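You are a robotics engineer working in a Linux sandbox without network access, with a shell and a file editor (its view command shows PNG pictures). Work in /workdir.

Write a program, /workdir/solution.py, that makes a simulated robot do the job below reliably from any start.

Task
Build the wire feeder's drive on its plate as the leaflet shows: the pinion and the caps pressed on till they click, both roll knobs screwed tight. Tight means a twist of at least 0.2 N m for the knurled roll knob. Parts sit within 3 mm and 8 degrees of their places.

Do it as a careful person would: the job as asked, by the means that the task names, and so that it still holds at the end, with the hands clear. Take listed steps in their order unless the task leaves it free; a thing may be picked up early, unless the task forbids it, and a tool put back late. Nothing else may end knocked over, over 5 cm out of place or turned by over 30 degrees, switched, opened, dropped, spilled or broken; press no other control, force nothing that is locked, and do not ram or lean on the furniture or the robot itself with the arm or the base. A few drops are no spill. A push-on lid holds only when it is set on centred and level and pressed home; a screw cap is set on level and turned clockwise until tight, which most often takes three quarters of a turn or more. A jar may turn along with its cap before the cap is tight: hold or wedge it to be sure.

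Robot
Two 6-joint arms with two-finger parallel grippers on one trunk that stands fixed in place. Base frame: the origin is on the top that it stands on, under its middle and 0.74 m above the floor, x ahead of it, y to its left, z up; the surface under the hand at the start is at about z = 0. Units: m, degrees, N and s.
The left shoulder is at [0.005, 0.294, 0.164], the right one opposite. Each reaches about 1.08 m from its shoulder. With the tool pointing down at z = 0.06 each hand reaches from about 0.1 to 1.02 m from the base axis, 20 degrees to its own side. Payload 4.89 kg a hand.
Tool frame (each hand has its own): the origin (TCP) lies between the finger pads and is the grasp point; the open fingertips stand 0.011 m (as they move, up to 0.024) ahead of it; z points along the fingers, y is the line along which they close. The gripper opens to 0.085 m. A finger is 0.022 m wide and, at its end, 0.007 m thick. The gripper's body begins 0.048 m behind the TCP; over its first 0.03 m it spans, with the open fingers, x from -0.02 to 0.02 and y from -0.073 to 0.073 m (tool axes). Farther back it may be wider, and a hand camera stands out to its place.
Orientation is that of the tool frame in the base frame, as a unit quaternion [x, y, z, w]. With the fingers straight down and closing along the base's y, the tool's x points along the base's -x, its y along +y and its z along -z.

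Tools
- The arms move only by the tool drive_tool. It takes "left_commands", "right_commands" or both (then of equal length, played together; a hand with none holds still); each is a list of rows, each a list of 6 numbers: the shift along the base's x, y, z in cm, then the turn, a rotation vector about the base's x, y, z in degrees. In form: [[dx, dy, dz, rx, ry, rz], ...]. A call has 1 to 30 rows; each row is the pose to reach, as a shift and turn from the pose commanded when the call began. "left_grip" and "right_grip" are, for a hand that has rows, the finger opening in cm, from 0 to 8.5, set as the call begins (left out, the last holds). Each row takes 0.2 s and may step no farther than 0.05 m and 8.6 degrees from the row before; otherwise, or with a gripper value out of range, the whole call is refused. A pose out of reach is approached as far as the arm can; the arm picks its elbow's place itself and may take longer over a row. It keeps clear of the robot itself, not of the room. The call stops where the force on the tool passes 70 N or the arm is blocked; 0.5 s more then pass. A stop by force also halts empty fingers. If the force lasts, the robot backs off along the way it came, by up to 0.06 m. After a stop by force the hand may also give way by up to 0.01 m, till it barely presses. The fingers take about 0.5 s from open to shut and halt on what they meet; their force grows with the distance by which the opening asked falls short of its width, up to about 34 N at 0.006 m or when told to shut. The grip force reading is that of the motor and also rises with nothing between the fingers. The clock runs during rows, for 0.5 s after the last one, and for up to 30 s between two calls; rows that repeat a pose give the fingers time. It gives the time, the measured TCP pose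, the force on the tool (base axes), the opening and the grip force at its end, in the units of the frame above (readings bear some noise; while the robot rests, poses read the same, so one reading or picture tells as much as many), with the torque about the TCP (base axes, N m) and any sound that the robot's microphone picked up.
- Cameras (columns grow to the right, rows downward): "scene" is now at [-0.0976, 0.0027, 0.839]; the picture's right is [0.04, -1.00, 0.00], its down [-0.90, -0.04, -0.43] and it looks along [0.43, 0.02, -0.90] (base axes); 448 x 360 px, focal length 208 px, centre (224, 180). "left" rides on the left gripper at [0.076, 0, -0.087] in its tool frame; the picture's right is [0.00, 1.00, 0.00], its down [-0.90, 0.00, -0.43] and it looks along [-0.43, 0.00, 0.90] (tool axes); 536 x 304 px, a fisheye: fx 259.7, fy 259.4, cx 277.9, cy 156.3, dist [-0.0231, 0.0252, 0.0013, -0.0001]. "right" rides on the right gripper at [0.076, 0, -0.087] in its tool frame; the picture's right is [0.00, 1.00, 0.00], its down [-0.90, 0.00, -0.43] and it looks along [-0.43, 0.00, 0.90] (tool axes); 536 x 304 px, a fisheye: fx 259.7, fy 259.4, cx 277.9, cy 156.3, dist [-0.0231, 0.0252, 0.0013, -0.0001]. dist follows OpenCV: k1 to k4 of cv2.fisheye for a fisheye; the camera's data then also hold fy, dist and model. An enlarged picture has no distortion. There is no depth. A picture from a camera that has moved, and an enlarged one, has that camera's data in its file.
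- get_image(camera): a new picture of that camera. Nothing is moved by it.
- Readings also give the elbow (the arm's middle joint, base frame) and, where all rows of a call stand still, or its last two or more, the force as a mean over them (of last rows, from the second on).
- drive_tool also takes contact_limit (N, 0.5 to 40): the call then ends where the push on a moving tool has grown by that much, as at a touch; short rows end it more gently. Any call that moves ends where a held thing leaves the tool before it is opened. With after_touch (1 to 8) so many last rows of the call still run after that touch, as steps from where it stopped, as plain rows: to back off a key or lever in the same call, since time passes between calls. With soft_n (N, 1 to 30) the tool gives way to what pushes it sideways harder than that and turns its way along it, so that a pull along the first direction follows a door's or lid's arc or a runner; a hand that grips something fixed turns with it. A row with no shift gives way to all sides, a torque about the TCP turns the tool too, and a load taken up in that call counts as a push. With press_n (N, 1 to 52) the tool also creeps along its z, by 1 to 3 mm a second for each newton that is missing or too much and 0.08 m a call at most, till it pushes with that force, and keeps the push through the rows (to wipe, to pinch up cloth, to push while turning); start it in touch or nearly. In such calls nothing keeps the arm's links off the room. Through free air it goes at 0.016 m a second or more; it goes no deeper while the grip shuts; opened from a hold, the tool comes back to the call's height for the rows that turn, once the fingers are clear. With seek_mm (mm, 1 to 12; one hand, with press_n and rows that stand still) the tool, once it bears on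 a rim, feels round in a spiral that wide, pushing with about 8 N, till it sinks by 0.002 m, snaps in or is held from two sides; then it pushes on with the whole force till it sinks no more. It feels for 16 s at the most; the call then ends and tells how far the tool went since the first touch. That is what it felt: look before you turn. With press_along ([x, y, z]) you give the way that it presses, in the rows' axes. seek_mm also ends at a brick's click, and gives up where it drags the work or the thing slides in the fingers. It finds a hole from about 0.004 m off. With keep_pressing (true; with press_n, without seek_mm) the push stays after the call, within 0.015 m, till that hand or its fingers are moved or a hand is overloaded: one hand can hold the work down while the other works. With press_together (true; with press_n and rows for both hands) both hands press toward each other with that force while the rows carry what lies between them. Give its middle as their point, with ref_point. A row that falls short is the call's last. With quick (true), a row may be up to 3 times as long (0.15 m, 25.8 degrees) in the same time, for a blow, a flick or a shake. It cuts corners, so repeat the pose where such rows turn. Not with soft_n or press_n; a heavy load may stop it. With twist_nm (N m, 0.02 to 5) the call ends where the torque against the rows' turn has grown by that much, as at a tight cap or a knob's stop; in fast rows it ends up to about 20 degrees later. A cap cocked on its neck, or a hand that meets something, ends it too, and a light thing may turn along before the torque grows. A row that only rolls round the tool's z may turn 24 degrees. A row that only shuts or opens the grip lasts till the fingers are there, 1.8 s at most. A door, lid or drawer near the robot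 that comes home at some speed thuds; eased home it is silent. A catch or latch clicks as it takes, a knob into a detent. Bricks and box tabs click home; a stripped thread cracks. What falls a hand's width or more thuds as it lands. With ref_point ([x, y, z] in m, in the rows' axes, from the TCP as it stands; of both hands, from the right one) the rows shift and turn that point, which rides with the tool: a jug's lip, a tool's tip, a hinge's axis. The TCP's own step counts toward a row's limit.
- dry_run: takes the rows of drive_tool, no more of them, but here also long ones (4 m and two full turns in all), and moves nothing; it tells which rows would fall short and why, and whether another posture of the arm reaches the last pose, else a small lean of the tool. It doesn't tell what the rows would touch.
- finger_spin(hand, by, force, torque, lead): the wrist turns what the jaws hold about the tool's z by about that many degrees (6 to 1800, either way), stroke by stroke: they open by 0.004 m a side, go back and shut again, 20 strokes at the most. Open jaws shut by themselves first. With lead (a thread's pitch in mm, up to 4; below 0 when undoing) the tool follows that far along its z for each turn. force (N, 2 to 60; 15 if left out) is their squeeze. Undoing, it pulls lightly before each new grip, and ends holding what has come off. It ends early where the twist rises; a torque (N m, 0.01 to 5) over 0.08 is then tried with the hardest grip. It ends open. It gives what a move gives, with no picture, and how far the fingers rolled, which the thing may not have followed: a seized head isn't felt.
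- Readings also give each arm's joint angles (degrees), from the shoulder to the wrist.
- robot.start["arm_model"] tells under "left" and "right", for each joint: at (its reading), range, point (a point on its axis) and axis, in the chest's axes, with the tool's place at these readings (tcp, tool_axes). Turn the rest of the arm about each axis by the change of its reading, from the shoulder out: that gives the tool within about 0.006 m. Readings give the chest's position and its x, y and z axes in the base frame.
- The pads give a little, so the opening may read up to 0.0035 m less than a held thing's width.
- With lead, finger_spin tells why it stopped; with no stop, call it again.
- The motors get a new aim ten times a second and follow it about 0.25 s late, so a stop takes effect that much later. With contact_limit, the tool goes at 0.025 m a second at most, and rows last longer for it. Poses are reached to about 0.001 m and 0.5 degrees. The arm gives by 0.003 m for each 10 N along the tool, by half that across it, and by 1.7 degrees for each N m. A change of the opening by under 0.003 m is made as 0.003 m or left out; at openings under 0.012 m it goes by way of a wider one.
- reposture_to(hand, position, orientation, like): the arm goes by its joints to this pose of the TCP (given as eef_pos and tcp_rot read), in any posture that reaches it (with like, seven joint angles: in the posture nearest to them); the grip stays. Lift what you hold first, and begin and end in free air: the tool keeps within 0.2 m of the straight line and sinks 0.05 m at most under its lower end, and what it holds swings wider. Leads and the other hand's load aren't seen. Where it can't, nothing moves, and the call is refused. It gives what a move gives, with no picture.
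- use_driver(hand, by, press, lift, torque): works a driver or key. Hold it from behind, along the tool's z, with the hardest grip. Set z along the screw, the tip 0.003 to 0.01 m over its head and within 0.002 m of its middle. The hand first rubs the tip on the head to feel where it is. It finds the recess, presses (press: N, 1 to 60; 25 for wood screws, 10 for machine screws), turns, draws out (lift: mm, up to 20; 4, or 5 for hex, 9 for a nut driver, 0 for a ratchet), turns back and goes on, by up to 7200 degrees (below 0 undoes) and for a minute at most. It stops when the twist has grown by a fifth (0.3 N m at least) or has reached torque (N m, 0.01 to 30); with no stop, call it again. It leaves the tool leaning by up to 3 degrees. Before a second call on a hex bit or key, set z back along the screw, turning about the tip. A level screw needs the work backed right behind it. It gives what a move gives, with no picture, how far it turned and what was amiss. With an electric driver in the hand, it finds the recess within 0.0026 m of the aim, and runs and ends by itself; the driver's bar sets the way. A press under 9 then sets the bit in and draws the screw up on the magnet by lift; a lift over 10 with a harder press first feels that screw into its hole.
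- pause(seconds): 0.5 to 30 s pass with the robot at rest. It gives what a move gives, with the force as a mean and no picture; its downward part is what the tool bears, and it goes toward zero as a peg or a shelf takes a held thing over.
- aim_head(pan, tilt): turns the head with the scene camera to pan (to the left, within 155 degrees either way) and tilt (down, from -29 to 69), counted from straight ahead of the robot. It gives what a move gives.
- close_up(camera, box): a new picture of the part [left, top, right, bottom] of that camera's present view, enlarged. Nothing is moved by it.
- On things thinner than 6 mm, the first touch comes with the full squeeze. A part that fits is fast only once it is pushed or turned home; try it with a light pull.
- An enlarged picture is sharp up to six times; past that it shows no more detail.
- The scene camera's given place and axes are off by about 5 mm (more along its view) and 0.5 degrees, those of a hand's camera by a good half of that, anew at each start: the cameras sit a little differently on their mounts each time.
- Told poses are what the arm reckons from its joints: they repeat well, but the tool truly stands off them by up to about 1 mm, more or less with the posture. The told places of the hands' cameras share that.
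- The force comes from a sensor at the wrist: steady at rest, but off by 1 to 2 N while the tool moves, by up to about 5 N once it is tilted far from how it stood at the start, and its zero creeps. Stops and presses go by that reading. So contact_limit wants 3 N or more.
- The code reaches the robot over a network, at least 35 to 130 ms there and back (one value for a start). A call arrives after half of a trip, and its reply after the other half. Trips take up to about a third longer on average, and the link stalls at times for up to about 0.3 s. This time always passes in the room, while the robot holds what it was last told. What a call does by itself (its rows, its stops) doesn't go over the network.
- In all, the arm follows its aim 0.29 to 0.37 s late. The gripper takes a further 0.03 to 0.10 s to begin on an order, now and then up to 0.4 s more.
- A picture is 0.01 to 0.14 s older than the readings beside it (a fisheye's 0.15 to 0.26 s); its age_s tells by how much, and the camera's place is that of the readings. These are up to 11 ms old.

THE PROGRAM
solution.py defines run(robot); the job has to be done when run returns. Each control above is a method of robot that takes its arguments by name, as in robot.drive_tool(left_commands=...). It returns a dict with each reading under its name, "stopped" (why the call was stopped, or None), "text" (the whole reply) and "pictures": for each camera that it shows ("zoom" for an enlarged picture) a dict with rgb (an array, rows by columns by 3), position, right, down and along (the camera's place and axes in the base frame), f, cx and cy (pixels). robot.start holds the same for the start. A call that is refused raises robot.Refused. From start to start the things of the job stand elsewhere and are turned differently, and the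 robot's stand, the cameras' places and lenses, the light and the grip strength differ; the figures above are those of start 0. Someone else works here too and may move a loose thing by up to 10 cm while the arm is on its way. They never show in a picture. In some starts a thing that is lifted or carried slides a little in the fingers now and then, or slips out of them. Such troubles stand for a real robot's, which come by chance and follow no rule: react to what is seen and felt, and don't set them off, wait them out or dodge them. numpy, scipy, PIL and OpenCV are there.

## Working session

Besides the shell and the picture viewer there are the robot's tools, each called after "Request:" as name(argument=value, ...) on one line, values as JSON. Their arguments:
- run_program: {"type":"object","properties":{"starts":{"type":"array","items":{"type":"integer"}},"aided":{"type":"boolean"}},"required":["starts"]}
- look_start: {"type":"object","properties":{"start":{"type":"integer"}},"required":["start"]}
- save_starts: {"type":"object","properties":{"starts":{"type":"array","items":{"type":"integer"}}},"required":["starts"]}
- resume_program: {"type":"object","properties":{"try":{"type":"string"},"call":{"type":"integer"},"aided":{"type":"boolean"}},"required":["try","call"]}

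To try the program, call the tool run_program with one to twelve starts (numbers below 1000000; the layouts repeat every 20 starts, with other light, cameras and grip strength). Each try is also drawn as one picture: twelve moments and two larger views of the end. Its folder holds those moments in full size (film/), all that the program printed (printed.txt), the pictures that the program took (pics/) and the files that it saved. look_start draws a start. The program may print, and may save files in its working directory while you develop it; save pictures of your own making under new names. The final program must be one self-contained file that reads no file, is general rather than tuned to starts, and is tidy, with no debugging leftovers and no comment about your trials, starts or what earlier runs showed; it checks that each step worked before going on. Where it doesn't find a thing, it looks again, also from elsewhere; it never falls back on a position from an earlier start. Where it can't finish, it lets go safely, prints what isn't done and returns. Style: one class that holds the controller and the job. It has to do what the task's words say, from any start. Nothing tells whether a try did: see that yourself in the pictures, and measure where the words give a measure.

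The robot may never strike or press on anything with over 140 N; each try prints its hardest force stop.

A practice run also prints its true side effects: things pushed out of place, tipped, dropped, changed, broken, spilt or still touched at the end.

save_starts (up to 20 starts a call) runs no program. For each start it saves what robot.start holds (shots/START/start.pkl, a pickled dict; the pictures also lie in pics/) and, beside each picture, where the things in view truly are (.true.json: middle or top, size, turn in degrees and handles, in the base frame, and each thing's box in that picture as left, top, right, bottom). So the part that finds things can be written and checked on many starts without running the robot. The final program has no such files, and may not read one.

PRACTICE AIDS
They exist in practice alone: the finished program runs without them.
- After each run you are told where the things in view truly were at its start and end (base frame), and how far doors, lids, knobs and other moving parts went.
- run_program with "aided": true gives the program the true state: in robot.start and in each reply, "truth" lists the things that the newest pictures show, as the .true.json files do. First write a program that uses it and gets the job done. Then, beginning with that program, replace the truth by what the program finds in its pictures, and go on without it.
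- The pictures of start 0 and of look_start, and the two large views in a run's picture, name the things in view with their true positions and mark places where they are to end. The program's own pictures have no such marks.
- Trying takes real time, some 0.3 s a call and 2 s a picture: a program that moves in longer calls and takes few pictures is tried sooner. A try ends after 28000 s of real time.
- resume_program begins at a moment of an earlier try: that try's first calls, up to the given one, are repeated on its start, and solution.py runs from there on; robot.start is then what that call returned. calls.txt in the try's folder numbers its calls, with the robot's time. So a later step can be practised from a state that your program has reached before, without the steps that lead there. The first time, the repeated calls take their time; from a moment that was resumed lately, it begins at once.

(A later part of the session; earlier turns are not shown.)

View /workdir/tmp/a.png

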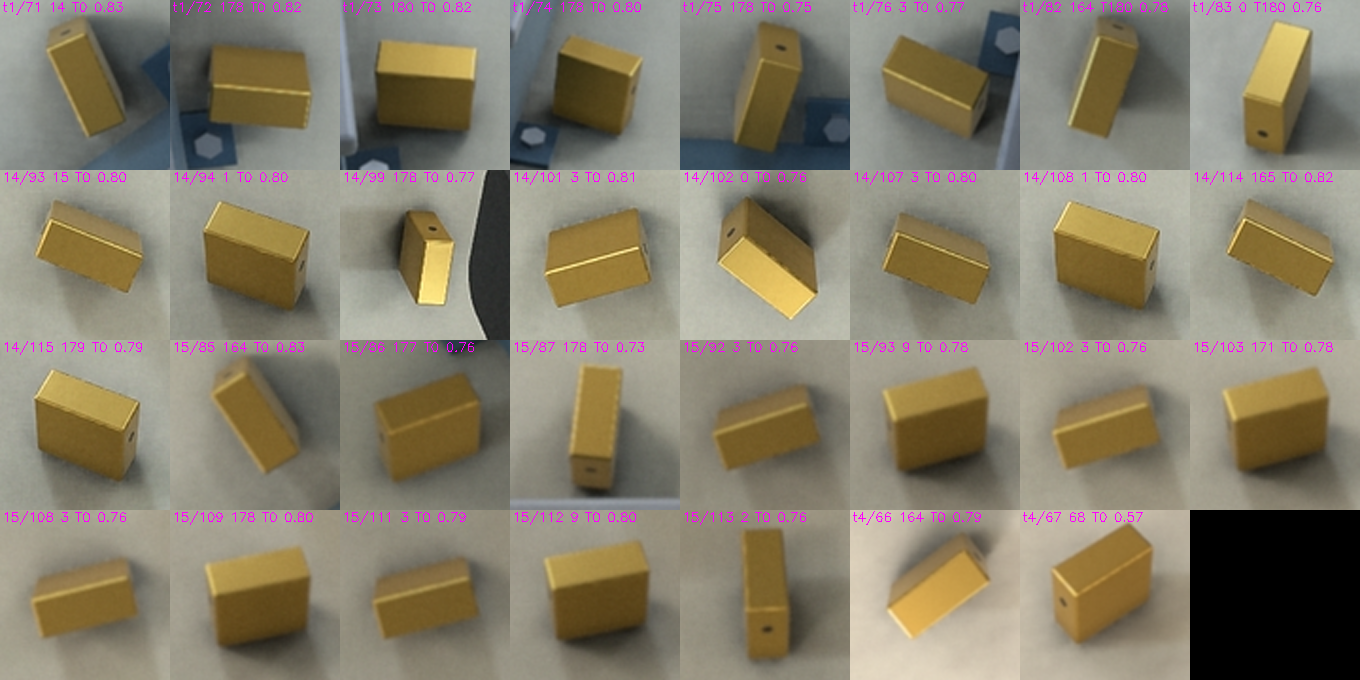

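```bash
cd /workdir && ls && wc -l geo.py src/*.py && cat geo.py
```

```text
__pycache__
build.py
data.py
dev.py
geo.py
lib.py
m_parts.py
m_plate.py
m_plate2.py
main.py
measure.py
mkdev.py
old
pics
runs
sheet.py
shots
show.sh
solution.py
src
start0
tmp
  346 geo.py
  738 src/control.py
  192 src/models.py
  118 src/trace.py
  177 src/vision.py
 1571 total
from contextlib import suppress
from functools import lru_cache
from itertools import product
from types import SimpleNamespace as Record

import cv2
import numpy as np
from scipy.spatial.transform import Rotation

MM = 0.001


def pose(position=(0, 0, 0), rotation=None):
    matrix = np.eye(4)
    matrix[:3, 3] = position
    if rotation is not None:
        matrix[:3, :3] = rotation
    return matrix


def turn(axis, degrees):
    return cv2.Rodrigues(np.eye(3)["xyz".index(axis)] * np.radians(degrees))[0]


def flat(x, y, z, yaw=0.0):
    return pose((x, y, z), turn("z", yaw))


def yaw_of(frame):
    return np.degrees(np.arctan2(frame[1, 0], frame[0, 0]))


def moved(frame, points):
    return np.asarray(points, float) @ frame[:3, :3].T + frame[:3, 3]


def inverse(frame):
    return pose(-frame[:3, :3].T @ frame[:3, 3], frame[:3, :3].T)


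def spun(frame, yaws, about=(0, 0, 0)):
    """The frame, turned by each yaw round the vertical through one of its points."""
    pivot = moved(frame, about)
    return [flat(*pivot, yaw) @ pose(-pivot) @ frame for yaw in yaws]


def nudged(frame, step):
    """The frame after a shift (m) and a turn (rad), both in its own axes."""
    return frame @ pose(step[:3], cv2.Rodrigues(step[3:])[0])


def unit(vectors):
    return vectors / (np.linalg.norm(vectors, axis=-1, keepdims=True) + 1e-12)


def loft(*rings):
    """A convex solid through parallel rings of corners (mm), with its faces and edges."""
    rings = np.array(rings, float) * MM
    corners, ahead = rings.reshape(-1, 3), np.roll(rings, -1, 1)
    middle = corners.mean(0)
    sides = unit(np.cross((ahead - rings)[1:], np.diff(rings, axis=0)))
    sides *= np.sign(np.sum(sides * (rings[:-1] - middle), 2, keepdims=True))
    cap = np.broadcast_to(unit(rings[-1].mean(0) - rings[0].mean(0)), rings[:1].shape)
    bands = np.concatenate([-cap, sides, cap])
    edges = np.concatenate([np.stack([rings[:-1], rings[1:], sides, np.roll(sides, 1, 1)], 2),
                            np.stack([rings, ahead, bands[:-1], bands[1:]], 2)]).reshape(-1, 4, 3)
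    normals = np.vstack([sides.reshape(-1, 3), -cap[0, 0], cap[0, 0]])
    return [Record(edges=edges, normals=normals, offsets=(corners @ normals.T).max(0), corners=corners,
                   middle=middle, radius=np.linalg.norm(corners - middle, axis=1).max())]


def ring(centre, radius, axis=2, count=36):
    angles = np.arange(count) * 2 * np.pi / count
    circle = np.stack([np.cos(angles), np.sin(angles), 0 * angles], 1) * radius
    return np.roll(circle, axis + 1, 1) + centre


def post(x, y, *profile):
    """An upright solid of revolution through (height, radius) pairs."""
    return loft(*[ring((x, y, z), radius, count=36 if profile[0][1] > 7 else 20) for z, radius in profile])


def rod(axis, height, *profile):
    """A lying solid of revolution along x or y through (place, radius) pairs."""
    return loft(*[ring(np.eye(3)[axis] * place + (0, 0, height), radius, axis, 20) for place, radius in profile])


def rectangle(x0, x1, y0, y1, z, inset=0.0):
    return [(x0 + inset, y0 + inset, z), (x1 - inset, y0 + inset, z), (x1 - inset, y1 - inset, z),
            (x0 + inset, y1 - inset, z)]


def block(x0, x1, y0, y1, z0, z1):
    return loft(rectangle(x0, x1, y0, y1, z0), rectangle(x0, x1, y0, y1, z1))


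def bores(radius, *centres, axis=2):
    """The rims of holes: edges without a solid."""
    rims = [ring(centre, radius, axis, 24) * MM for centre in centres]
    out = np.broadcast_to(np.eye(3)[axis], rims[0].shape)
    return [Record(edges=np.stack([rim, np.roll(rim, -1, 0), out, -out], 1), normals=None) for rim in rims]


def toothed(foot, top, radius, depth, teeth):
    """A wheel as the wavy outlines of its faces round a core that hides what lies behind it."""
    angles = np.arange(teeth * 6) * np.pi / (3 * teeth)
    reach = (radius + depth / 2 * np.cos(teeth * angles)) * MM
    pieces = post(0, 0, (foot, radius - depth / 2), (top, radius - depth / 2))
    pieces[0].edges = pieces[0].edges[:0]
    for z, sign in ((top, 1.0), (foot, -1.0)):
        rim = np.stack([reach * np.cos(angles), reach * np.sin(angles), 0 * angles + z * MM], 1)
        faces = np.broadcast_to((0, 0, sign), rim.shape), unit(rim * (1, 1, 0))
        pieces.append(Record(edges=np.stack([rim, np.roll(rim, -1, 0), *faces], 1), normals=None))
    return pieces


def shape(pieces, spacing):
    """Solids plus points sampled along all their edges."""
    edges = np.concatenate([piece.edges for piece in pieces])
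    span = edges[:, 1] - edges[:, 0]
    lengths = np.linalg.norm(span, axis=1) / (spacing * MM)
    counts = np.maximum(1, np.round(lengths)).astype(int)
    index = np.repeat(np.arange(len(edges)), counts)
    share = np.concatenate([(np.arange(n) + 0.5) / n for n in counts])
    faces = edges[index, 2:]
    return Record(solids=[piece for piece in pieces if piece.normals is not None],
                  points=edges[index, 0] + span[index] * share[:, None], tangents=unit(span[index]), faces=faces,
                  lengths=(lengths / counts)[index], crease=np.sum(faces[:, 0] * faces[:, 1], 1) < 0.8)


def hidden(points, eye, bodies, margin=-0.25 * MM):
    """Which points are hidden from the eye by the (shape, pose) bodies."""
    result = np.zeros(len(points), bool)
    for body, frame in bodies:
        back = inverse(frame)
        start, end = moved(back, points), moved(back, eye)
        ray = end - start
        length2 = np.sum(ray * ray, 1)
        for solid in body.solids:
            share = np.clip(np.sum((solid.middle - start) * ray, 1) / length2, 0, 1)
            gap = np.linalg.norm(start + ray * share[:, None] - solid.middle, axis=1)
            near = np.flatnonzero((gap < solid.radius + margin) & ~result)
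            if len(near):
                room = solid.offsets + margin - start[near] @ solid.normals.T
                rate = ray[near] @ solid.normals.T
                crossing = room / np.where(np.abs(rate) < 1e-12, 1e-12, rate)
                enters = np.where(rate <= -1e-12, crossing, 0).max(1)
                leaves = np.where(rate > -1e-12, crossing, 1).min(1)
                result[near] = enters < leaves
    return result


def view_of(picture):
    frame = pose(picture["position"], np.array([picture["right"], picture["down"], picture["along"]]).T)
    frame[:3, :3] = Rotation.from_matrix(frame[:3, :3]).as_matrix()
    lens = np.array(picture["dist"]) if picture.get("model") == "fisheye" else None
    return Record(frame=frame, focal=np.array([picture["f"], picture.get("fy", picture["f"])]),
                  centre=np.array([picture["cx"], picture["cy"]]) - 0.5, lens=lens,
                  rgb=np.asarray(picture["rgb"]), robot=[], cache={})


def pixels(view, points, frame=None):
    local = moved(inverse(view.frame if frame is None else frame), points)
    plane = local[..., :2] / np.maximum(local[..., 2:], 1e-3)
    if view.lens is not None:
        radius = np.linalg.norm(plane, axis=-1, keepdims=True) + 1e-12
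        angle = np.arctan(radius)
        plane = plane / radius * angle * np.polyval(np.r_[view.lens[::-1], 1], angle ** 2)
    return plane * view.focal + view.centre


def landing(view, places, height):
    """Where the rays through these pixels of an enlarged picture reach that height."""
    plane = (places - view.centre) / view.focal
    rays = np.concatenate([plane, np.ones_like(plane[..., :1])], -1) @ view.frame[:3, :3].T
    return view.frame[:3, 3] + rays * (height - view.frame[2, 3]) / np.minimum(rays[..., 2:], -1e-3)


def coarser(view, point, size):
    """The view, shrunk till a pixel covers that size (m) at the point."""
    factor = min(1.0, pixel_size(view, point) / size)
    rgb = cv2.resize(view.rgb, None, fx=factor, fy=factor, interpolation=cv2.INTER_AREA)
    return Record(frame=view.frame, focal=view.focal * factor, centre=(view.centre + 0.5) * factor - 0.5, lens=None,
                  rgb=rgb, robot=view.robot, cache={})


def silhouette(view, bodies, near=0.02):
    mask = np.zeros(view.rgb.shape[:2], np.uint8)
    for body, frame in bodies:
        for solid in body.solids:
            corners = moved(inverse(view.frame) @ frame, solid.corners)
            ahead, behind = corners[corners[:, 2] > near], corners[corners[:, 2] <= near, None]
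            cuts = behind + (ahead - behind) * (near - behind[..., 2:]) / (ahead - behind)[..., 2:]
            if len(ahead):
                places = pixels(view, np.vstack([ahead, cuts.reshape(-1, 3)]), pose())
                cv2.fillConvexPoly(mask, cv2.convexHull(np.round(places * 4).astype(np.int32)), 1, shift=2)
    return mask > 0


def inside(view, places, border=3):
    height, width = view.rgb.shape[:2]
    return np.all((places > border) & (places < (width - 1 - border, height - 1 - border)), -1)


def sample(image, places):
    places = np.ascontiguousarray(places, np.float32)
    return cv2.remap(image, places, None, cv2.INTER_LINEAR, borderMode=cv2.BORDER_REPLICATE)


def toned(view, blur):
    """The picture, blurred, on a scale on which dark and bright edges count alike."""
    if blur not in view.cache:
        view.cache[blur] = cv2.GaussianBlur(np.log(view.rgb.astype(np.float32) + 25), (0, 0), blur)
    return view.cache[blur]


def contour(view, body, frame, others=()):
    """Indices of the body's edge points that the view should show, evenly spread in the picture."""
    eye = view.frame[:3, 3]
    sight = unit(moved(inverse(frame), eye) - body.points)
    facing = np.einsum("nkj,nj->nk", body.faces, sight) > 0
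    index = np.flatnonzero((facing[:, 0] != facing[:, 1]) | (body.crease & facing[:, 0]))
    lengths = body.lengths[index] * np.sqrt(1.001 - np.sum(body.tangents[index] * sight[index], 1) ** 2)
    index = index[np.diff(np.floor(np.cumsum(lengths)), prepend=0) > 0]
    index = index[inside(view, pixels(view, moved(frame, body.points[index])))]
    index = index[~hidden(moved(frame, body.points[index]), eye, [(body, frame)])]
    return index[~hidden(moved(frame, body.points[index]), eye, [*others, *view.robot], 0.8 * MM)]


def edge_axes(view, body, frame, index):
    """Pixels of edge points, with the edge's direction and normal in the picture."""
    places = pixels(view, moved(frame, body.points[index]))
    along = unit(pixels(view, moved(frame, body.points[index] + body.tangents[index] * 0.1 * MM)) - places)
    return places, along, along[:, ::-1] * (1, -1)


def pixel_size(view, point):
    return np.linalg.norm(point - view.frame[:3, 3]) / view.focal[0]


def find_edges(view, body, frame, reach, others=()):
    """For each visible edge point, the best picture edge within reach (m) across it."""
    index = contour(view, body, frame, others)
    if len(index) < 4:
        return None
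    places, along, across = edge_axes(view, body, frame, index)
    size = pixel_size(view, moved(frame, body.points[index].mean(0)))
    half = int(max(3, np.ceil(reach / size)))
    steps, taps = np.arange(-half - 1, half + 2), np.linspace(-1, 1, 5) * max(1.0, 0.7 * MM / size)
    grid = places[:, None] + across[:, None] * steps[:, None]
    profile = np.mean([sample(toned(view, 1.0), grid + along[:, None] * tap) for tap in taps], 0)
    slope = np.linalg.norm(profile[:, 2:] - profile[:, :-2], axis=2)
    peak = (slope[:, 1:-1] >= slope[:, 2:]) & (slope[:, 1:-1] > slope[:, :-2])
    merit = np.sqrt(slope[:, 1:-1]) * peak * np.exp(-0.5 * (steps[2:-2] / (0.7 * half)) ** 2)
    best, rows = merit.argmax(1) + 1, np.arange(len(index))
    before, top, after = (slope[rows, best + k] for k in (-1, 0, 1))
    offset = steps[best + 1] + np.clip(0.5 * (before - after) / (before - 2 * top + after - 1e-9), -1, 1)
    weight = top ** 2 / (top ** 2 + 0.06 ** 2) * (merit.max(1) > 0)
    return Record(view=view, index=index, points=body.points[index], across=across, weight=weight, size=size,
                  found=places + across * offset[:, None])


def misfit(match, frame, camera=None):
    """How far (m) the model's edges lie from the matched picture edges."""
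    places = pixels(match.view, moved(frame, match.points), camera)
    return np.sum((places - match.found) * match.across, 1) * match.size


def solve(residuals, weights, start, spread, noise):
    """Robust least squares that keeps each unknown within about its spread of zero."""
    values, spread = np.array(start, float), np.asarray(spread, float)
    base = residuals(values)
    slopes = np.stack([(residuals(values + 1e-6 * row) - base) / 1e-6 for row in np.eye(len(values))], 1) * spread
    change = np.zeros(len(values))
    for widen in (4, 3, 2, 1.5, 1, 1, 1, 1):
        error = base + slopes @ change
        gain = weights / (1 + (error / (noise * widen)) ** 2) ** 2 / (4 * noise) ** 2
        normal = slopes.T @ (slopes * gain[:, None]) + np.eye(len(values))
        change -= np.linalg.solve(normal, slopes.T @ (gain * error) + values / spread + change)
    return values + change * spread


def edge_field(view, blur):
    """Per pixel, the edge direction as a doubled angle, of length near 1 where there is a clear edge."""
    if ("field", blur) not in view.cache:
        image = toned(view, blur)
        gx, gy = (cv2.Sobel(image, cv2.CV_32F, *order) * blur / 8 for order in ((1, 0), (0, 1)))
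        xx, yy, xy = (gx * gx).sum(2), (gy * gy).sum(2), (gx * gy).sum(2)
        view.cache["field", blur] = np.dstack([xx - yy, 2 * xy]) / (xx + yy + 0.03 ** 2)[..., None]
    return view.cache["field", blur]


def agreement(view, blur, places, across):
    field = sample(edge_field(view, blur), places)
    return field[..., 0] * (across[:, 0] ** 2 - across[:, 1] ** 2) + field[..., 1] * 2 * across[:, 0] * across[:, 1]


def search(view, body, trials, reach, step, others=(), axes=np.eye(3)[:2]):
    """The pose, among the trial poses shifted along the axes within reach, whose edges agree best with the picture."""
    blur = float(np.clip(round(0.6 * step / pixel_size(view, trials[0][:3, 3])), 1, 8))
    line = np.arange(-round(reach / step), round(reach / step) + 1) * step
    shifts = np.stack(np.meshgrid(*[line] * len(axes)), -1).reshape(-1, len(axes))
    shifts = shifts[np.linalg.norm(shifts, axis=1) <= reach + step / 2]
    best, best_score = trials[0], 0.0
    for trial in trials:
        index = contour(view, body, trial, others)
        if len(index) < 16:
            continue
        index = index[np.linspace(0, len(index) - 1, min(len(index), 300)).astype(int)]
        places, _, across = edge_axes(view, body, trial, index)
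        points = moved(trial, body.points[index])
        slopes = np.array([pixels(view, points + axis * MM) - places for axis in axes]) / MM
        scores = agreement(view, blur, places + np.tensordot(shifts, slopes, 1), across).mean(1)
        if scores.max() > best_score:
            best, best_score = pose(shifts[scores.argmax()] @ axes) @ trial, scores.max()
    return best, best_score


def fit(views, body, frame, spread, reaches, others=(), basis=None):
    """Refines a pose on the pictures' edges; spread (mm, degrees, in the basis) tells how far off it may be."""
    basis = pose(frame[:3, 3]) if basis is None else basis
    relative = inverse(basis) @ frame
    spread, values = np.r_[np.array(spread[:3]) * MM, np.radians(spread[3:])] + 1e-7, np.zeros(6)

    def residuals(step):
        return np.concatenate([misfit(match, nudged(basis, step) @ relative) for match in matches])

    for reach in reaches:
        matches = [find_edges(view, body, nudged(basis, values) @ relative, reach * MM, others) for view in views]
        if not all(matches):
            return frame, 0.0
        weights, size = np.concatenate([match.weight for match in matches]), matches[0].size
        values = solve(residuals, weights, values, spread, max(0.2 * reach * MM, 0.15 * MM, 0.5 * size))
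    close = np.abs(residuals(values)) < max(0.45 * MM, 0.8 * size)
    return nudged(basis, values) @ relative, float(np.mean(close * weights))


def distance(points, bodies, least=0.02):
    """A lower bound, up to least, on the distance from the points to the bodies; below zero where they cut in."""
    for body, frame in bodies:
        local = moved(inverse(frame), points)
        for solid in body.solids:
            near = local[np.linalg.norm(local - solid.middle, axis=1) < solid.radius + least]
            if len(near):
                least = min(least, (near @ solid.normals.T - solid.offsets).max(1).min())
    return least
```

```bash
cd /workdir && cat src/models.py
```

```text
def pocket(x, y, half_x, half_y):
    wall = [(0, 0), (3.05, 0), (3.05, 5), (1.45, 5), (0, 2.5)]
    pieces = []
    for side in (1, -1):
        pieces += loft(*[[(x + side * (half_x + out), y + end * (half_y + 3.05), z) for out, z in wall]
                         for end in (1, -1)])
        pieces += loft(*[[(x + end * half_x, y + side * (half_y + out), z) for out, z in wall] for end in (1, -1)])
    return pieces


def pin(x, y, foot, top, radius, lead, tip):
    return post(x, y, (foot, radius), (top - lead, radius), (top, tip))


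def plate_shape():
    rounding = ((-10, 1.5), (-9.55, 0.45), (-8.5, 0), (-1.5, 0), (-0.45, 0.45), (0, 1.5))
    pieces = loft(*[rectangle(-101.1, 101.1, -80.9, 80.9, z, inset) for z, inset in rounding])
    pieces += pin(0, MOTOR_Y, 0, 19.9, 4.95, 2.3, 3.5) + pocket(0, WIRE_Y, 14.25, 6.3)
    for side in (1, -1):
        pieces += pin(side * SHAFT[0], SHAFT[1], 0, 24.2, 4.95, 2.5, 4)
        pieces += pin(side * SHAFT[0], SHAFT[1], 24.2, 32.35, 4, 1.75, 2.95)
        pieces += pin(side * PIVOT[0], PIVOT[1], 0, 32.85, 4.95, 2.3, 3.5)
        pieces += pin(side * STOP[0], STOP[1], 0, 11.95, 2.97, 1.6, 1.95)
        pieces += pocket(side * GUIDE_X, WIRE_Y, 11.28, 8.28)
        pieces += pocket(side * TENSIONER[0], TENSIONER[1], 9.3, 12.25)
    return shape(pieces, 2.0)


def disc(radius, foot, top, hole):
    return post(0, 0, (foot, radius), (top, radius)) + bores(hole, (0, 0, top), (0, 0, foot))


def cap(radius, hole):
    return post(0, 0, (0, radius), (11.8, radius), (13.2, 0.6 * radius), (14, 0.15 * radius)) + bores(hole, (0, 0, 0))


def nosed_guide():
    return (block(-10.75, 10.75, -7.8, 7.8, 0, 25.8) + rod(0, 17, (10.75, 4.9), (15, 4.9), (26, 2.2))
            + bores(1.5, (-10.75, 0, 17), axis=0))


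def tensioner():
    return (block(-8.7, 8.7, -11.75, 11.75, 0, 23.75) + rod(1, 12.7, (-24, 4.6), (-11.75, 4.6))
            + rod(1, 12.7, (11.75, 3.5), (16.5, 3.5)) + rod(1, 12.7, (17.2, 10), (29.2, 10)))


def lever(side):
    """A pressure arm, with its origin under the roll's axle."""
    pieces = post(0, 0, (0, 11.4), (10, 11.4)) + pin(0, 0, 10, 32.85, 4, 2.3, 2.8)
    for centre, top, hole in ((PIVOT, 23.25, 5.27), (STOP, 19.2, 3.87)):
        end = np.subtract(centre, AXLE) * (side, 1)
        across = unit(end)[::-1] * (7.35, -7.35)
        pieces += post(*end, (0, 9.9), (top, 9.9)) + bores(hole, (*end, top), (*end, 0))
        pieces += loft(*[[(*corner, z) for corner in (across, end + across, end - across, -across)] for z in (0, 8.95)])
    return pieces


def lever_grips(side):
    pivot, stop = (np.subtract(centre, AXLE) * (side, 1) for centre in (PIVOT, STOP))
    return [grip(8, 14, (0, 0, 22)), grip(20, 11.5, (*pivot, 15)), grip(20, 10.5, (*stop, 13))]


def grip(width, tips, centre, closing=None):
    """Where to hold a part (mm): its width there, the fingertips' height, and for flat sides the closing line."""
    return Record(width=width * MM, tips=np.r_[centre[:2], tips] * MM, centre=np.array(centre) * MM, closing=closing)


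def attitudes(step, symmetry, steepest):
    """Ways in which a fallen part may lie, about step degrees apart, whatever its yaw."""
    return [turn("y", tilt) @ turn("z", roll) for tilt in np.linspace(0, steepest, round(90 / step) * steepest // 90 + 1)
            for roll in np.arange(0, symmetry or 1, 90 / max(0.25, round(90 * np.sin(np.radians(tilt)) / step)))]


def kind(name, pieces, palette, spot, grips, symmetry=None, fastening=None, detail=None, teeth=1, two_faced=False):
    """A kind of part.

    palette gives the least share of its colours in a picture, and spot (mm) the middle and radius of the first one.
    symmetry is the turn after which it is the same, None for a round one; detail is its shape with the teeth.
    """
    body = shape(pieces, 1.2)
    corners = np.vstack([solid.corners for solid in body.solids])
    middle = (corners.min(0) + corners.max(0)) / 2
    radius = np.linalg.norm(corners - middle, axis=1).max()
    step = min(18, 0.7 / radius)
    return Record(name=name, body=body, looks=[body] + ([shape(detail, 1.2)] if detail else []), teeth=teeth,
                  palette=palette, spot=np.array(spot[:3]) * MM, spot_radius=spot[3] * MM, grips=grips,
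                  symmetry=symmetry, fastening=fastening, corners=corners, middle=middle, radius=radius, step=step,
                  attitudes=attitudes(step, symmetry, 90 if two_faced else 180))


def seat(part, x, y, z, entry, yaw=0):
    """A part's place on the plate; entry is how high above it the part first meets its pin or pocket (mm)."""
    where = "" if x == 0 or part.name.split()[0] in ("left", "right", "inlet", "outlet") else "left " if x < 0 else "right "
    return Record(kind=part, name=where + part.name, frame=flat(x * MM, y * MM, z * MM, yaw), entry=entry * MM)


def tip_reach(opening):
    """How far the fingertips stand ahead of the TCP at this opening."""
    return np.sqrt(0.0575 ** 2 - (opening / 2 - 0.0057) ** 2) - 0.033


@lru_cache(None)
def hand_shape(opening_mm):
    """The hand in the tool frame; its hull is a cloud of points that takes in the camera too."""
    half, tip = opening_mm / 2, tip_reach(opening_mm * MM) / MM
    fingers, rest = [], []
    for side in (1, -1):
        for x, inner, outer, low, high in ((11.2, 0, 7.5, 0, 38), (11.2, 7, 13.5, 5.5, 42)):
            fingers += block(-x, x, side * (half + inner), side * (half + outer), tip - high, tip - low)
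        fingers += loft(rectangle(-15, 15, side * (half + 1), side * (half + 15), tip - 38),
                        rectangle(-16, 16, side * (half + 1), side * (half + 32), tip - 45))
        rest += loft(rectangle(-16, 16, side * (half + 1), side * (half + 32), tip - 45),
                     rectangle(-20, 20, side * 5, side * 71, tip - 85))
        rest += block(-20, 20, 0, side * 71, -100, tip - 85)
    rest += loft(*[ring((0, 0, z), 43, count=12) for z in (-200, -100)]) + block(-55, -28, -17, 17, -125, -84)
    hand = shape(fingers + rest, 50)
    hand.hull = np.vstack([shape(fingers, 2.5).points, shape(rest + block(62, 99, -22, 22, -122, -84), 8).points])
    return hand


def upper_arm_shape(side, elbow):
    """An arm from its shoulder to its elbow (mm ahead and up), in a frame that turns with the first joint."""
    pieces = loft(ring((0, -side * 138, 164), 64), ring((elbow[0], -side * 138, elbow[1]), 64))
    for ahead, up in ((0, 164), elbow):
        pieces += loft(ring((ahead, side * 60, up), 68, 1), ring((ahead, -side * 212, up), 68, 1))
    return shape(pieces, 50)


BENCH = np.array([(0.04, -0.62), (0.68, 0.62)])

# The plate's frame (mm): origin in the middle of its top, x along the wire, y toward the leaflet.
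PLATE_HEIGHT, ASSEMBLY_HEIGHT, PLATE_HALF = 66 * MM, 108 * MM, np.array([101.1, 80.9]) * MM
MOTOR_Y, WIRE_Y, GUIDE_X = -50.0, -8.37, 79.33
SHAFT, AXLE, PIVOT = (37.67, -28.2), (37.7, 11.4), (17.85, 43.15)
STOP, TENSIONER = (81.3, 25.35), (81.35, 61.1)
PLATE = plate_shape()
PLATE_STAND = shape(block(-97, 97, -77, 77, -66, -10) + block(-115, 115, 46, 66, -66, -59)
                    + block(-115, 115, -66, -46, -66, -59), 20)

TABLE = shape(block(-500, 1000, -900, 900, -50, -1.5), 500)
ARM_FOOT = shape(post(0, 0, (0, 80), (25, 80), (235, 66)), 50)
MAST = shape(post(25, 0, (0, 62), (40, 62)) + block(-20, 62, -28, 28, 0, 210), 20)
LEAFLET = shape(loft(*[[(x, 0.5045 * along + 0.86 * back, 0.8634 * along - 0.5 * back)
                        for x, along in ((-211, 1), (211, 1), (211, 302), (-211, 302))] for back in (0, 3)]), 4)
LEAFLET_STAND = shape(loft(rectangle(-211, 211, 0, 300, 0), rectangle(-211, 211, 152, 300, 261)), 100)

# Logarithms of red and blue over green, less those of the table top.
HUES = {"table": (0, 0), "pale": (-0.04, 0.11), "black": (-0.04, 0.11), "brass": (0.2, -0.6), "yellow": (0.11, -1.1),
        "copper": (0.45, -0.32), "red": (0.8, 0.05), "green": (-0.5, -0.18), "blue": (-0.5, 0.75)}
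LABEL = {colour: index for index, colour in enumerate(HUES)}

GUIDE_GRIPS = [grip(16, 12, (0, 0, 15), 90), grip(37, 10, (7.6, 0, 15), 0)]
HUB = post(0, 0, (10, 10.85), (21.65, 10.85)) + bores(5.3, (0, 0, 21.65), (0, 0, 0))
NECK = post(0, 0, (0, 8.6), (4.5, 8.6)) + bores(4.27, (0, 0, 17.8), (0, 0, 0))
PINION = kind("motor pinion", post(0, 0, (0, 23.2), (10, 23.2)) + HUB, {"brass": 0.08, "pale": 0}, (0, 0, 18, 10),
              [grip(22, 11.5, (0, 0, 17)), grip(47, 2.5, (0, 0, 5))], fastening="press",
              detail=toothed(0, 10, 23.2, 1.8, 36) + HUB, teeth=36)
GEAR = kind("roll gear", disc(19.7, 0, 10, 5.27), {"black": 0.6}, (0, 0, 7, 19), [grip(39, 2.5, (0, 0, 5))],
            detail=toothed(0, 10, 19.7, 1.8, 30) + bores(5.27, (0, 0, 10), (0, 0, 0)), teeth=30, two_faced=True)
INLET = kind("inlet guide", nosed_guide(), {"pale": 0.6}, (2, 0, 14, 11), GUIDE_GRIPS, 360)
CENTRE = kind("centre guide", block(-13.6, 13.6, -5.8, 5.8, 0, 26.7) + bores(1.5, (-13.6, 0, 17), (13.6, 0, 17), axis=0),
              {"brass": 0.4}, (0, 0, 13, 10), [grip(12, 13, (0, 0, 15), 90), grip(28, 13, (0, 0, 15), 0)], 180)
OUTLET = kind("outlet guide", nosed_guide(), {"copper": 0.5}, (2, 0, 14, 11), GUIDE_GRIPS, 360)
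LEFT_ARM = kind("left pressure arm", lever(-1), {"green": 0.5}, (-7, 14, 8, 24), lever_grips(-1), 360)
RIGHT_ARM = kind("right pressure arm", lever(1), {"green": 0.5}, (7, 14, 8, 24), lever_grips(1), 360)
SPRING = kind("spring tensioner", tensioner(), {"red": 0.12, "black": 0.2}, (0, 23, 13, 8),
              [grip(18, 9, (0, 0, 13), 0), grip(54, 6, (0, 3, 12.7), 90), grip(20, 6, (0, 23, 12.7), 0)], 360)
FEED_ROLL = kind("feed roll", disc(19.25, 0.4, 13.55, 5.27), {"pale": 0.6}, (0, 0, 10, 19),
                 [grip(38.5, 4, (0, 0, 7))], two_faced=True)
PRESSURE_ROLL = kind("pressure roll", disc(19, 0.3, 13.55, 4.27), {"brass": 0.25}, (0, 0, 8, 19),
                     [grip(38, 5.5, (0, 0, 7))], two_faced=True)
KNOB = kind("roll knob", post(0, 0, (4.5, 13.1), (17.8, 13.1)) + NECK, {"black": 0.6}, (0, 0, 12, 13),
            [grip(27, 6.5, (0, 0, 11))], fastening="screw", detail=toothed(4.5, 17.8, 13.05, 1.2, 12) + NECK, teeth=12)
AXLE_CAP = kind("axle cap", cap(9.87, 4.3), {"yellow": 0.2, "brass": 0}, (0, 0, 8, 10), [grip(20, 2.5, (0, 0, 6))],
                fastening="press")
PIVOT_CAP = kind("pivot cap", cap(8.4, 5.2), {"blue": 0.5}, (0, 0, 8, 8), [grip(17, 2.5, (0, 0, 6))], fastening="press")
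KINDS = [PINION, GEAR, INLET, CENTRE, OUTLET, LEFT_ARM, RIGHT_ARM, SPRING, FEED_ROLL, PRESSURE_ROLL, KNOB, AXLE_CAP,
         PIVOT_CAP]

# The leaflet's steps 2 to 11.
SEATS = [seat(PINION, 0, MOTOR_Y, 0, 20),
         *[seat(GEAR, side * SHAFT[0], SHAFT[1], 0, 32.4) for side in (-1, 1)],
         seat(OUTLET, GUIDE_X, WIRE_Y, 0, 5, 180), seat(CENTRE, 0, WIRE_Y, 0, 5), seat(INLET, -GUIDE_X, WIRE_Y, 0, 5),
         seat(LEFT_ARM, -AXLE[0], AXLE[1], 0, 33), seat(RIGHT_ARM, *AXLE, 0, 33),
         *[seat(SPRING, side * TENSIONER[0], TENSIONER[1], 0, 12) for side in (-1, 1)],
         *[seat(FEED_ROLL, side * SHAFT[0], SHAFT[1], 10, 22.4) for side in (-1, 1)],
         *[seat(PRESSURE_ROLL, side * AXLE[0], AXLE[1], 10, 23) for side in (-1, 1)],
         *[seat(KNOB, side * SHAFT[0], SHAFT[1], 24, 8.4) for side in (-1, 1)],
         *[seat(AXLE_CAP, side * AXLE[0], AXLE[1], 24, 9) for side in (-1, 1)],
         *[seat(PIVOT_CAP, side * PIVOT[0], PIVOT[1], 24, 9) for side in (-1, 1)]]
```

```bash
cd /workdir && cat src/vision.py
```

```text
def colour_labels(view, bench):
    """For each pixel, the colour of HUES that it is nearest to, taking the bulk of the bench's pixels as table."""
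    light = cv2.GaussianBlur(np.log(view.rgb.astype(np.float32) + 8), (0, 0), 0.8)
    light -= np.median(light[bench], 0)
    hue = light[..., (0, 2)] - light[..., 1:2]
    labels = np.linalg.norm(hue[..., None, :] - list(HUES.values()), axis=-1).argmin(-1)
    labels[(labels <= LABEL["pale"]) & (light.mean(2) < np.where(labels == LABEL["pale"], -0.45, -0.9))] = LABEL["black"]
    return labels


def grown(mask, by):
    return cv2.dilate(mask.astype(np.uint8), None, iterations=int(by)) > 0


def on_mask(view, mask, points):
    places = pixels(view, points)
    within = inside(view, places)
    columns, rows = np.round(places * within[:, None]).astype(int).T
    return within & mask[rows, columns]


def shown(view, free, part_kind, frame):
    """The share of a part that falls on the free pixels of a view."""
    return on_mask(view, free, moved(frame, part_kind.body.points)).mean()


def colour_support(view, labels, free, part_kind, frame):
    """From 0 to 1, how well the colours in and round the part's outline suit its kind."""
    mask = silhouette(view, [(part_kind.body, frame)])
    inner, outer = labels[~grown(~mask, 1) & free], labels[grown(mask, 5) & ~grown(mask, 2) & free]
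    if min(len(inner), len(outer)) < 10 or shown(view, free, part_kind, frame) < 0.75:
        return 0.0
    share = np.bincount(inner, minlength=len(HUES)) / len(inner)
    own = [LABEL[colour] for colour in part_kind.palette]
    foreign = sum(share[label] for label in range(LABEL["brass"], len(HUES)) if label not in own)
    spill = np.mean(outer == own[0]) * (1 if own[0] >= LABEL["brass"] else 0.4)
    enough = min(1, *((share[own] + 0.01) / (np.array(list(part_kind.palette.values())) + 0.01)))
    return enough * (1 - spill) * np.clip(1.4 - 2 * foreign, 0, 1)


def peaks(mask, radius):
    """The pixels round which a patch of about that radius (pixels) has much of the mask."""
    density = cv2.GaussianBlur(mask.astype(np.float32), (0, 0), 0.6 * radius)
    rows, columns = np.nonzero((density == cv2.dilate(density, None, iterations=int(radius))) & (density > 0.14))
    return np.stack([columns, rows], 1)[np.argsort(-density[rows, columns])[:8]]


def middle_of(part):
    return moved(part.frame, part.kind.middle)


def standing(part):
    """Whether a part stands on the bench the right way up."""
    return part.frame[2, 2] > np.cos(np.radians(9)) and abs(part.frame[2, 3]) < 0.004


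def clash(part, other):
    gap = np.linalg.norm(middle_of(part) - middle_of(other))
    if gap > part.kind.radius + other.kind.radius:
        return False
    return (gap < (0.024 if part.kind is other.kind else 0.012)
            or distance(moved(part.frame, part.kind.body.points), [(other.kind.body, other.frame)]) < -2.5 * MM)


def distinct(parts):
    """The parts, without those that stand where an earlier one does."""
    kept = []
    for part in parts:
        if not any(clash(part, other) for other in kept):
            kept.append(part)
    return kept


def trials_round(part_kind, frame, body, play):
    """Turns of a part that a fine search has to try: within its play (degrees) either way, or across one tooth."""
    if part_kind.symmetry:
        return spun(frame, np.arange(-(play // 2), play // 2 + 1) * 2, part_kind.middle)
    return [frame @ flat(0, 0, 0, step * 72 / part_kind.teeth) for step in range(1 if body is part_kind.body else 5)]


def snapped(view, part_kind, frame, reach, play, others):
    """The pose near this one at which a part agrees best with the picture's edges, and how well it does."""
    return max((search(view, body, trials_round(part_kind, frame, body, play), reach, 0.0007, others)
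                for body in part_kind.looks), key=lambda result: result[1])


def bench_pixels(view):
    """The pixels of an enlarged picture that look toward the bench, past the robot."""
    ground = landing(view, np.moveaxis(np.indices(view.rgb.shape[:2])[::-1], 0, -1), 0)
    on_bench = np.all((ground[..., :2] > BENCH[0]) & (ground[..., :2] < BENCH[1]), -1)
    return on_bench & ~grown(silhouette(view, view.robot), 1)


def sharp_pixels(view):
    return np.linalg.norm(edge_field(view, 1.0), axis=2) > 0.6


def spot_standing(view, labels, free, screens):
    """Guesses at the parts that stand on the bench."""
    size = pixel_size(view, landing(view, view.centre, 0))
    busy = free & grown(sharp_pixels(view), 0.007 / size)
    for part_kind in KINDS:
        halves = np.array_split(np.arange(0, part_kind.symmetry or 1, min(15, 0.36 / part_kind.radius)),
                                4 if part_kind.symmetry else 1)
        for place in peaks(busy & (labels == LABEL[next(iter(part_kind.palette))]), part_kind.spot_radius / size):
            start = pose(landing(view, place, part_kind.spot[2]) - part_kind.spot)
            rough = [search(view, part_kind.body, spun(start, yaws, part_kind.spot), 0.004 + 0.6 * part_kind.spot_radius,
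                            0.002, screens) for yaws in halves]
            for frame, score in rough:
                if score > max(0.15, 0.75 * max(score for _, score in rough)):
                    frame, score = snapped(view, part_kind, frame, 0.002, 6, screens)
                    yield Record(kind=part_kind, frame=frame,
                                 score=score * colour_support(view, labels, free, part_kind, frame))


def spot_fallen(view, labels, free, assembly, part_kind):
    """Guesses at parts of one kind that lie in any way, on the bench or on the assembly."""
    size, middle = pixel_size(view, landing(view, view.centre, 0)), part_kind.middle
    outlines = np.zeros_like(free)
    for body, frame in assembly:
        columns, rows = np.round(pixels(view, moved(frame, body.points[contour(view, body, frame)]))).astype(int).T
        outlines[rows, columns] = True
    outlines, raised = grown(outlines, 2), silhouette(view, assembly)
    own = np.isin(labels, [LABEL[colour] for colour in part_kind.palette])
    unexplained = free & own & grown(sharp_pixels(view) & ~outlines & grown(own, 1), 0.003 / size)
    for place in peaks(unexplained, 0.8 * part_kind.radius / size)[:5]:
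        centre = landing(view, place, 0.012 + raised[place[1], place[0]] * (PLATE_HEIGHT + 0.008))
        rough = [search(view, part_kind.body,
                        spun(pose(centre, attitude) @ pose(-middle), np.arange(0, 360, part_kind.step), middle),
                        0.004 + 0.45 * part_kind.radius, 0.0025) for attitude in part_kind.attitudes]
        for frame, _ in sorted(rough, key=lambda result: -result[1])[:10]:
            frame, _ = fit([view], part_kind.body, frame, (3, 3, 3, 8, 8, 8), (4, 3, 2, 1.5), (), pose(moved(frame, middle)))
            frame, score = snapped(view, part_kind, frame, 0.0007, 0, ())
            if score > 0.2:
                edges = moved(frame, part_kind.body.points[contour(view, part_kind.body, frame)])
                support = (colour_support(view, labels, free, part_kind, frame)
                           * min(1.0, 3 * on_mask(view, ~outlines, edges).mean()))
                yield Record(kind=part_kind, frame=frame, score=score * support, support=support)


def triangulate(views, guess, obstacles):
    """Makes a guess from the first view fit the second one too, which gives its range."""
    part_kind, ray = guess.kind, unit(middle_of(guess) - views[0].frame[:3, 3])
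    frame, _ = search(views[1], part_kind.body, [guess.frame], 0.035, 0.0015, obstacles, ray[None])
    frame, _ = fit(views, part_kind.body, frame, (3, 3, 3, 6, 6, 6), (3, 2, 1.2, 0.8), (), pose(moved(frame, part_kind.middle)))
    score = np.mean([snapped(view, part_kind, frame, 0.0007, 0, obstacles)[1] for view in views])
    cuts_in = distance(moved(frame, part_kind.body.points), obstacles) < -3 * MM
    return Record(kind=part_kind, frame=frame, score=0.0 if cuts_in else score * guess.support)


def locate(view, part_kind, frame, reach, spread, others=(), basis=None, axes=np.eye(3)[:2]):
    """The exact pose of a part that is within reach of this one along the axes, and how well it fits."""
    starts, body, play = [frame], part_kind.looks[-1], 1.5 * spread[5]
    if reach > 2 * MM:
        starts.append(search(coarser(view, frame[:3, 3], 0.7 * MM), part_kind.body,
                             trials_round(part_kind, frame, part_kind.body, play), reach, 1.5 * MM, others, axes)[0])
    starts = [search(view, body, trials_round(part_kind, start, body, play), 2 * MM, 0.5 * MM, others, axes)[0]
              for start in starts]
    return max((fit([view], body, start, spread, (1.2, 0.8, 0.6), others, basis) for start in starts),
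               key=lambda result: result[1])


def find_plate(view, reach):
    trials = spun(flat(0.33, 0, PLATE_HEIGHT, -90), np.arange(-36, 37, 3))
    frame, _ = search(view, PLATE, trials, reach, 2 * pixel_size(view, trials[0][:3, 3]))
    frame, _ = search(view, PLATE, spun(frame, np.arange(-3, 3.1)), 0.008, 0.001)
    return fit([view], PLATE, frame, (5, 5, 0, 0, 0, 2), (3, 2, 2))


def find_leaflet(view, plate):
    """The leaflet stands behind the plate and faces the same way, more or less."""
    trials = [trial for x in np.arange(-0.24, 0.25, 0.08)
              for trial in spun(plate @ flat(x, 0.19, -PLATE_HEIGHT), np.arange(-24, 25, 2))]
    frame, _ = search(view, LEAFLET, trials, 0.08, 0.004, [(PLATE_STAND, plate)])
    return search(view, LEAFLET, spun(frame, np.arange(-2, 2.1, 0.5)), 0.012, 0.001, [(PLATE_STAND, plate)])[0]
```

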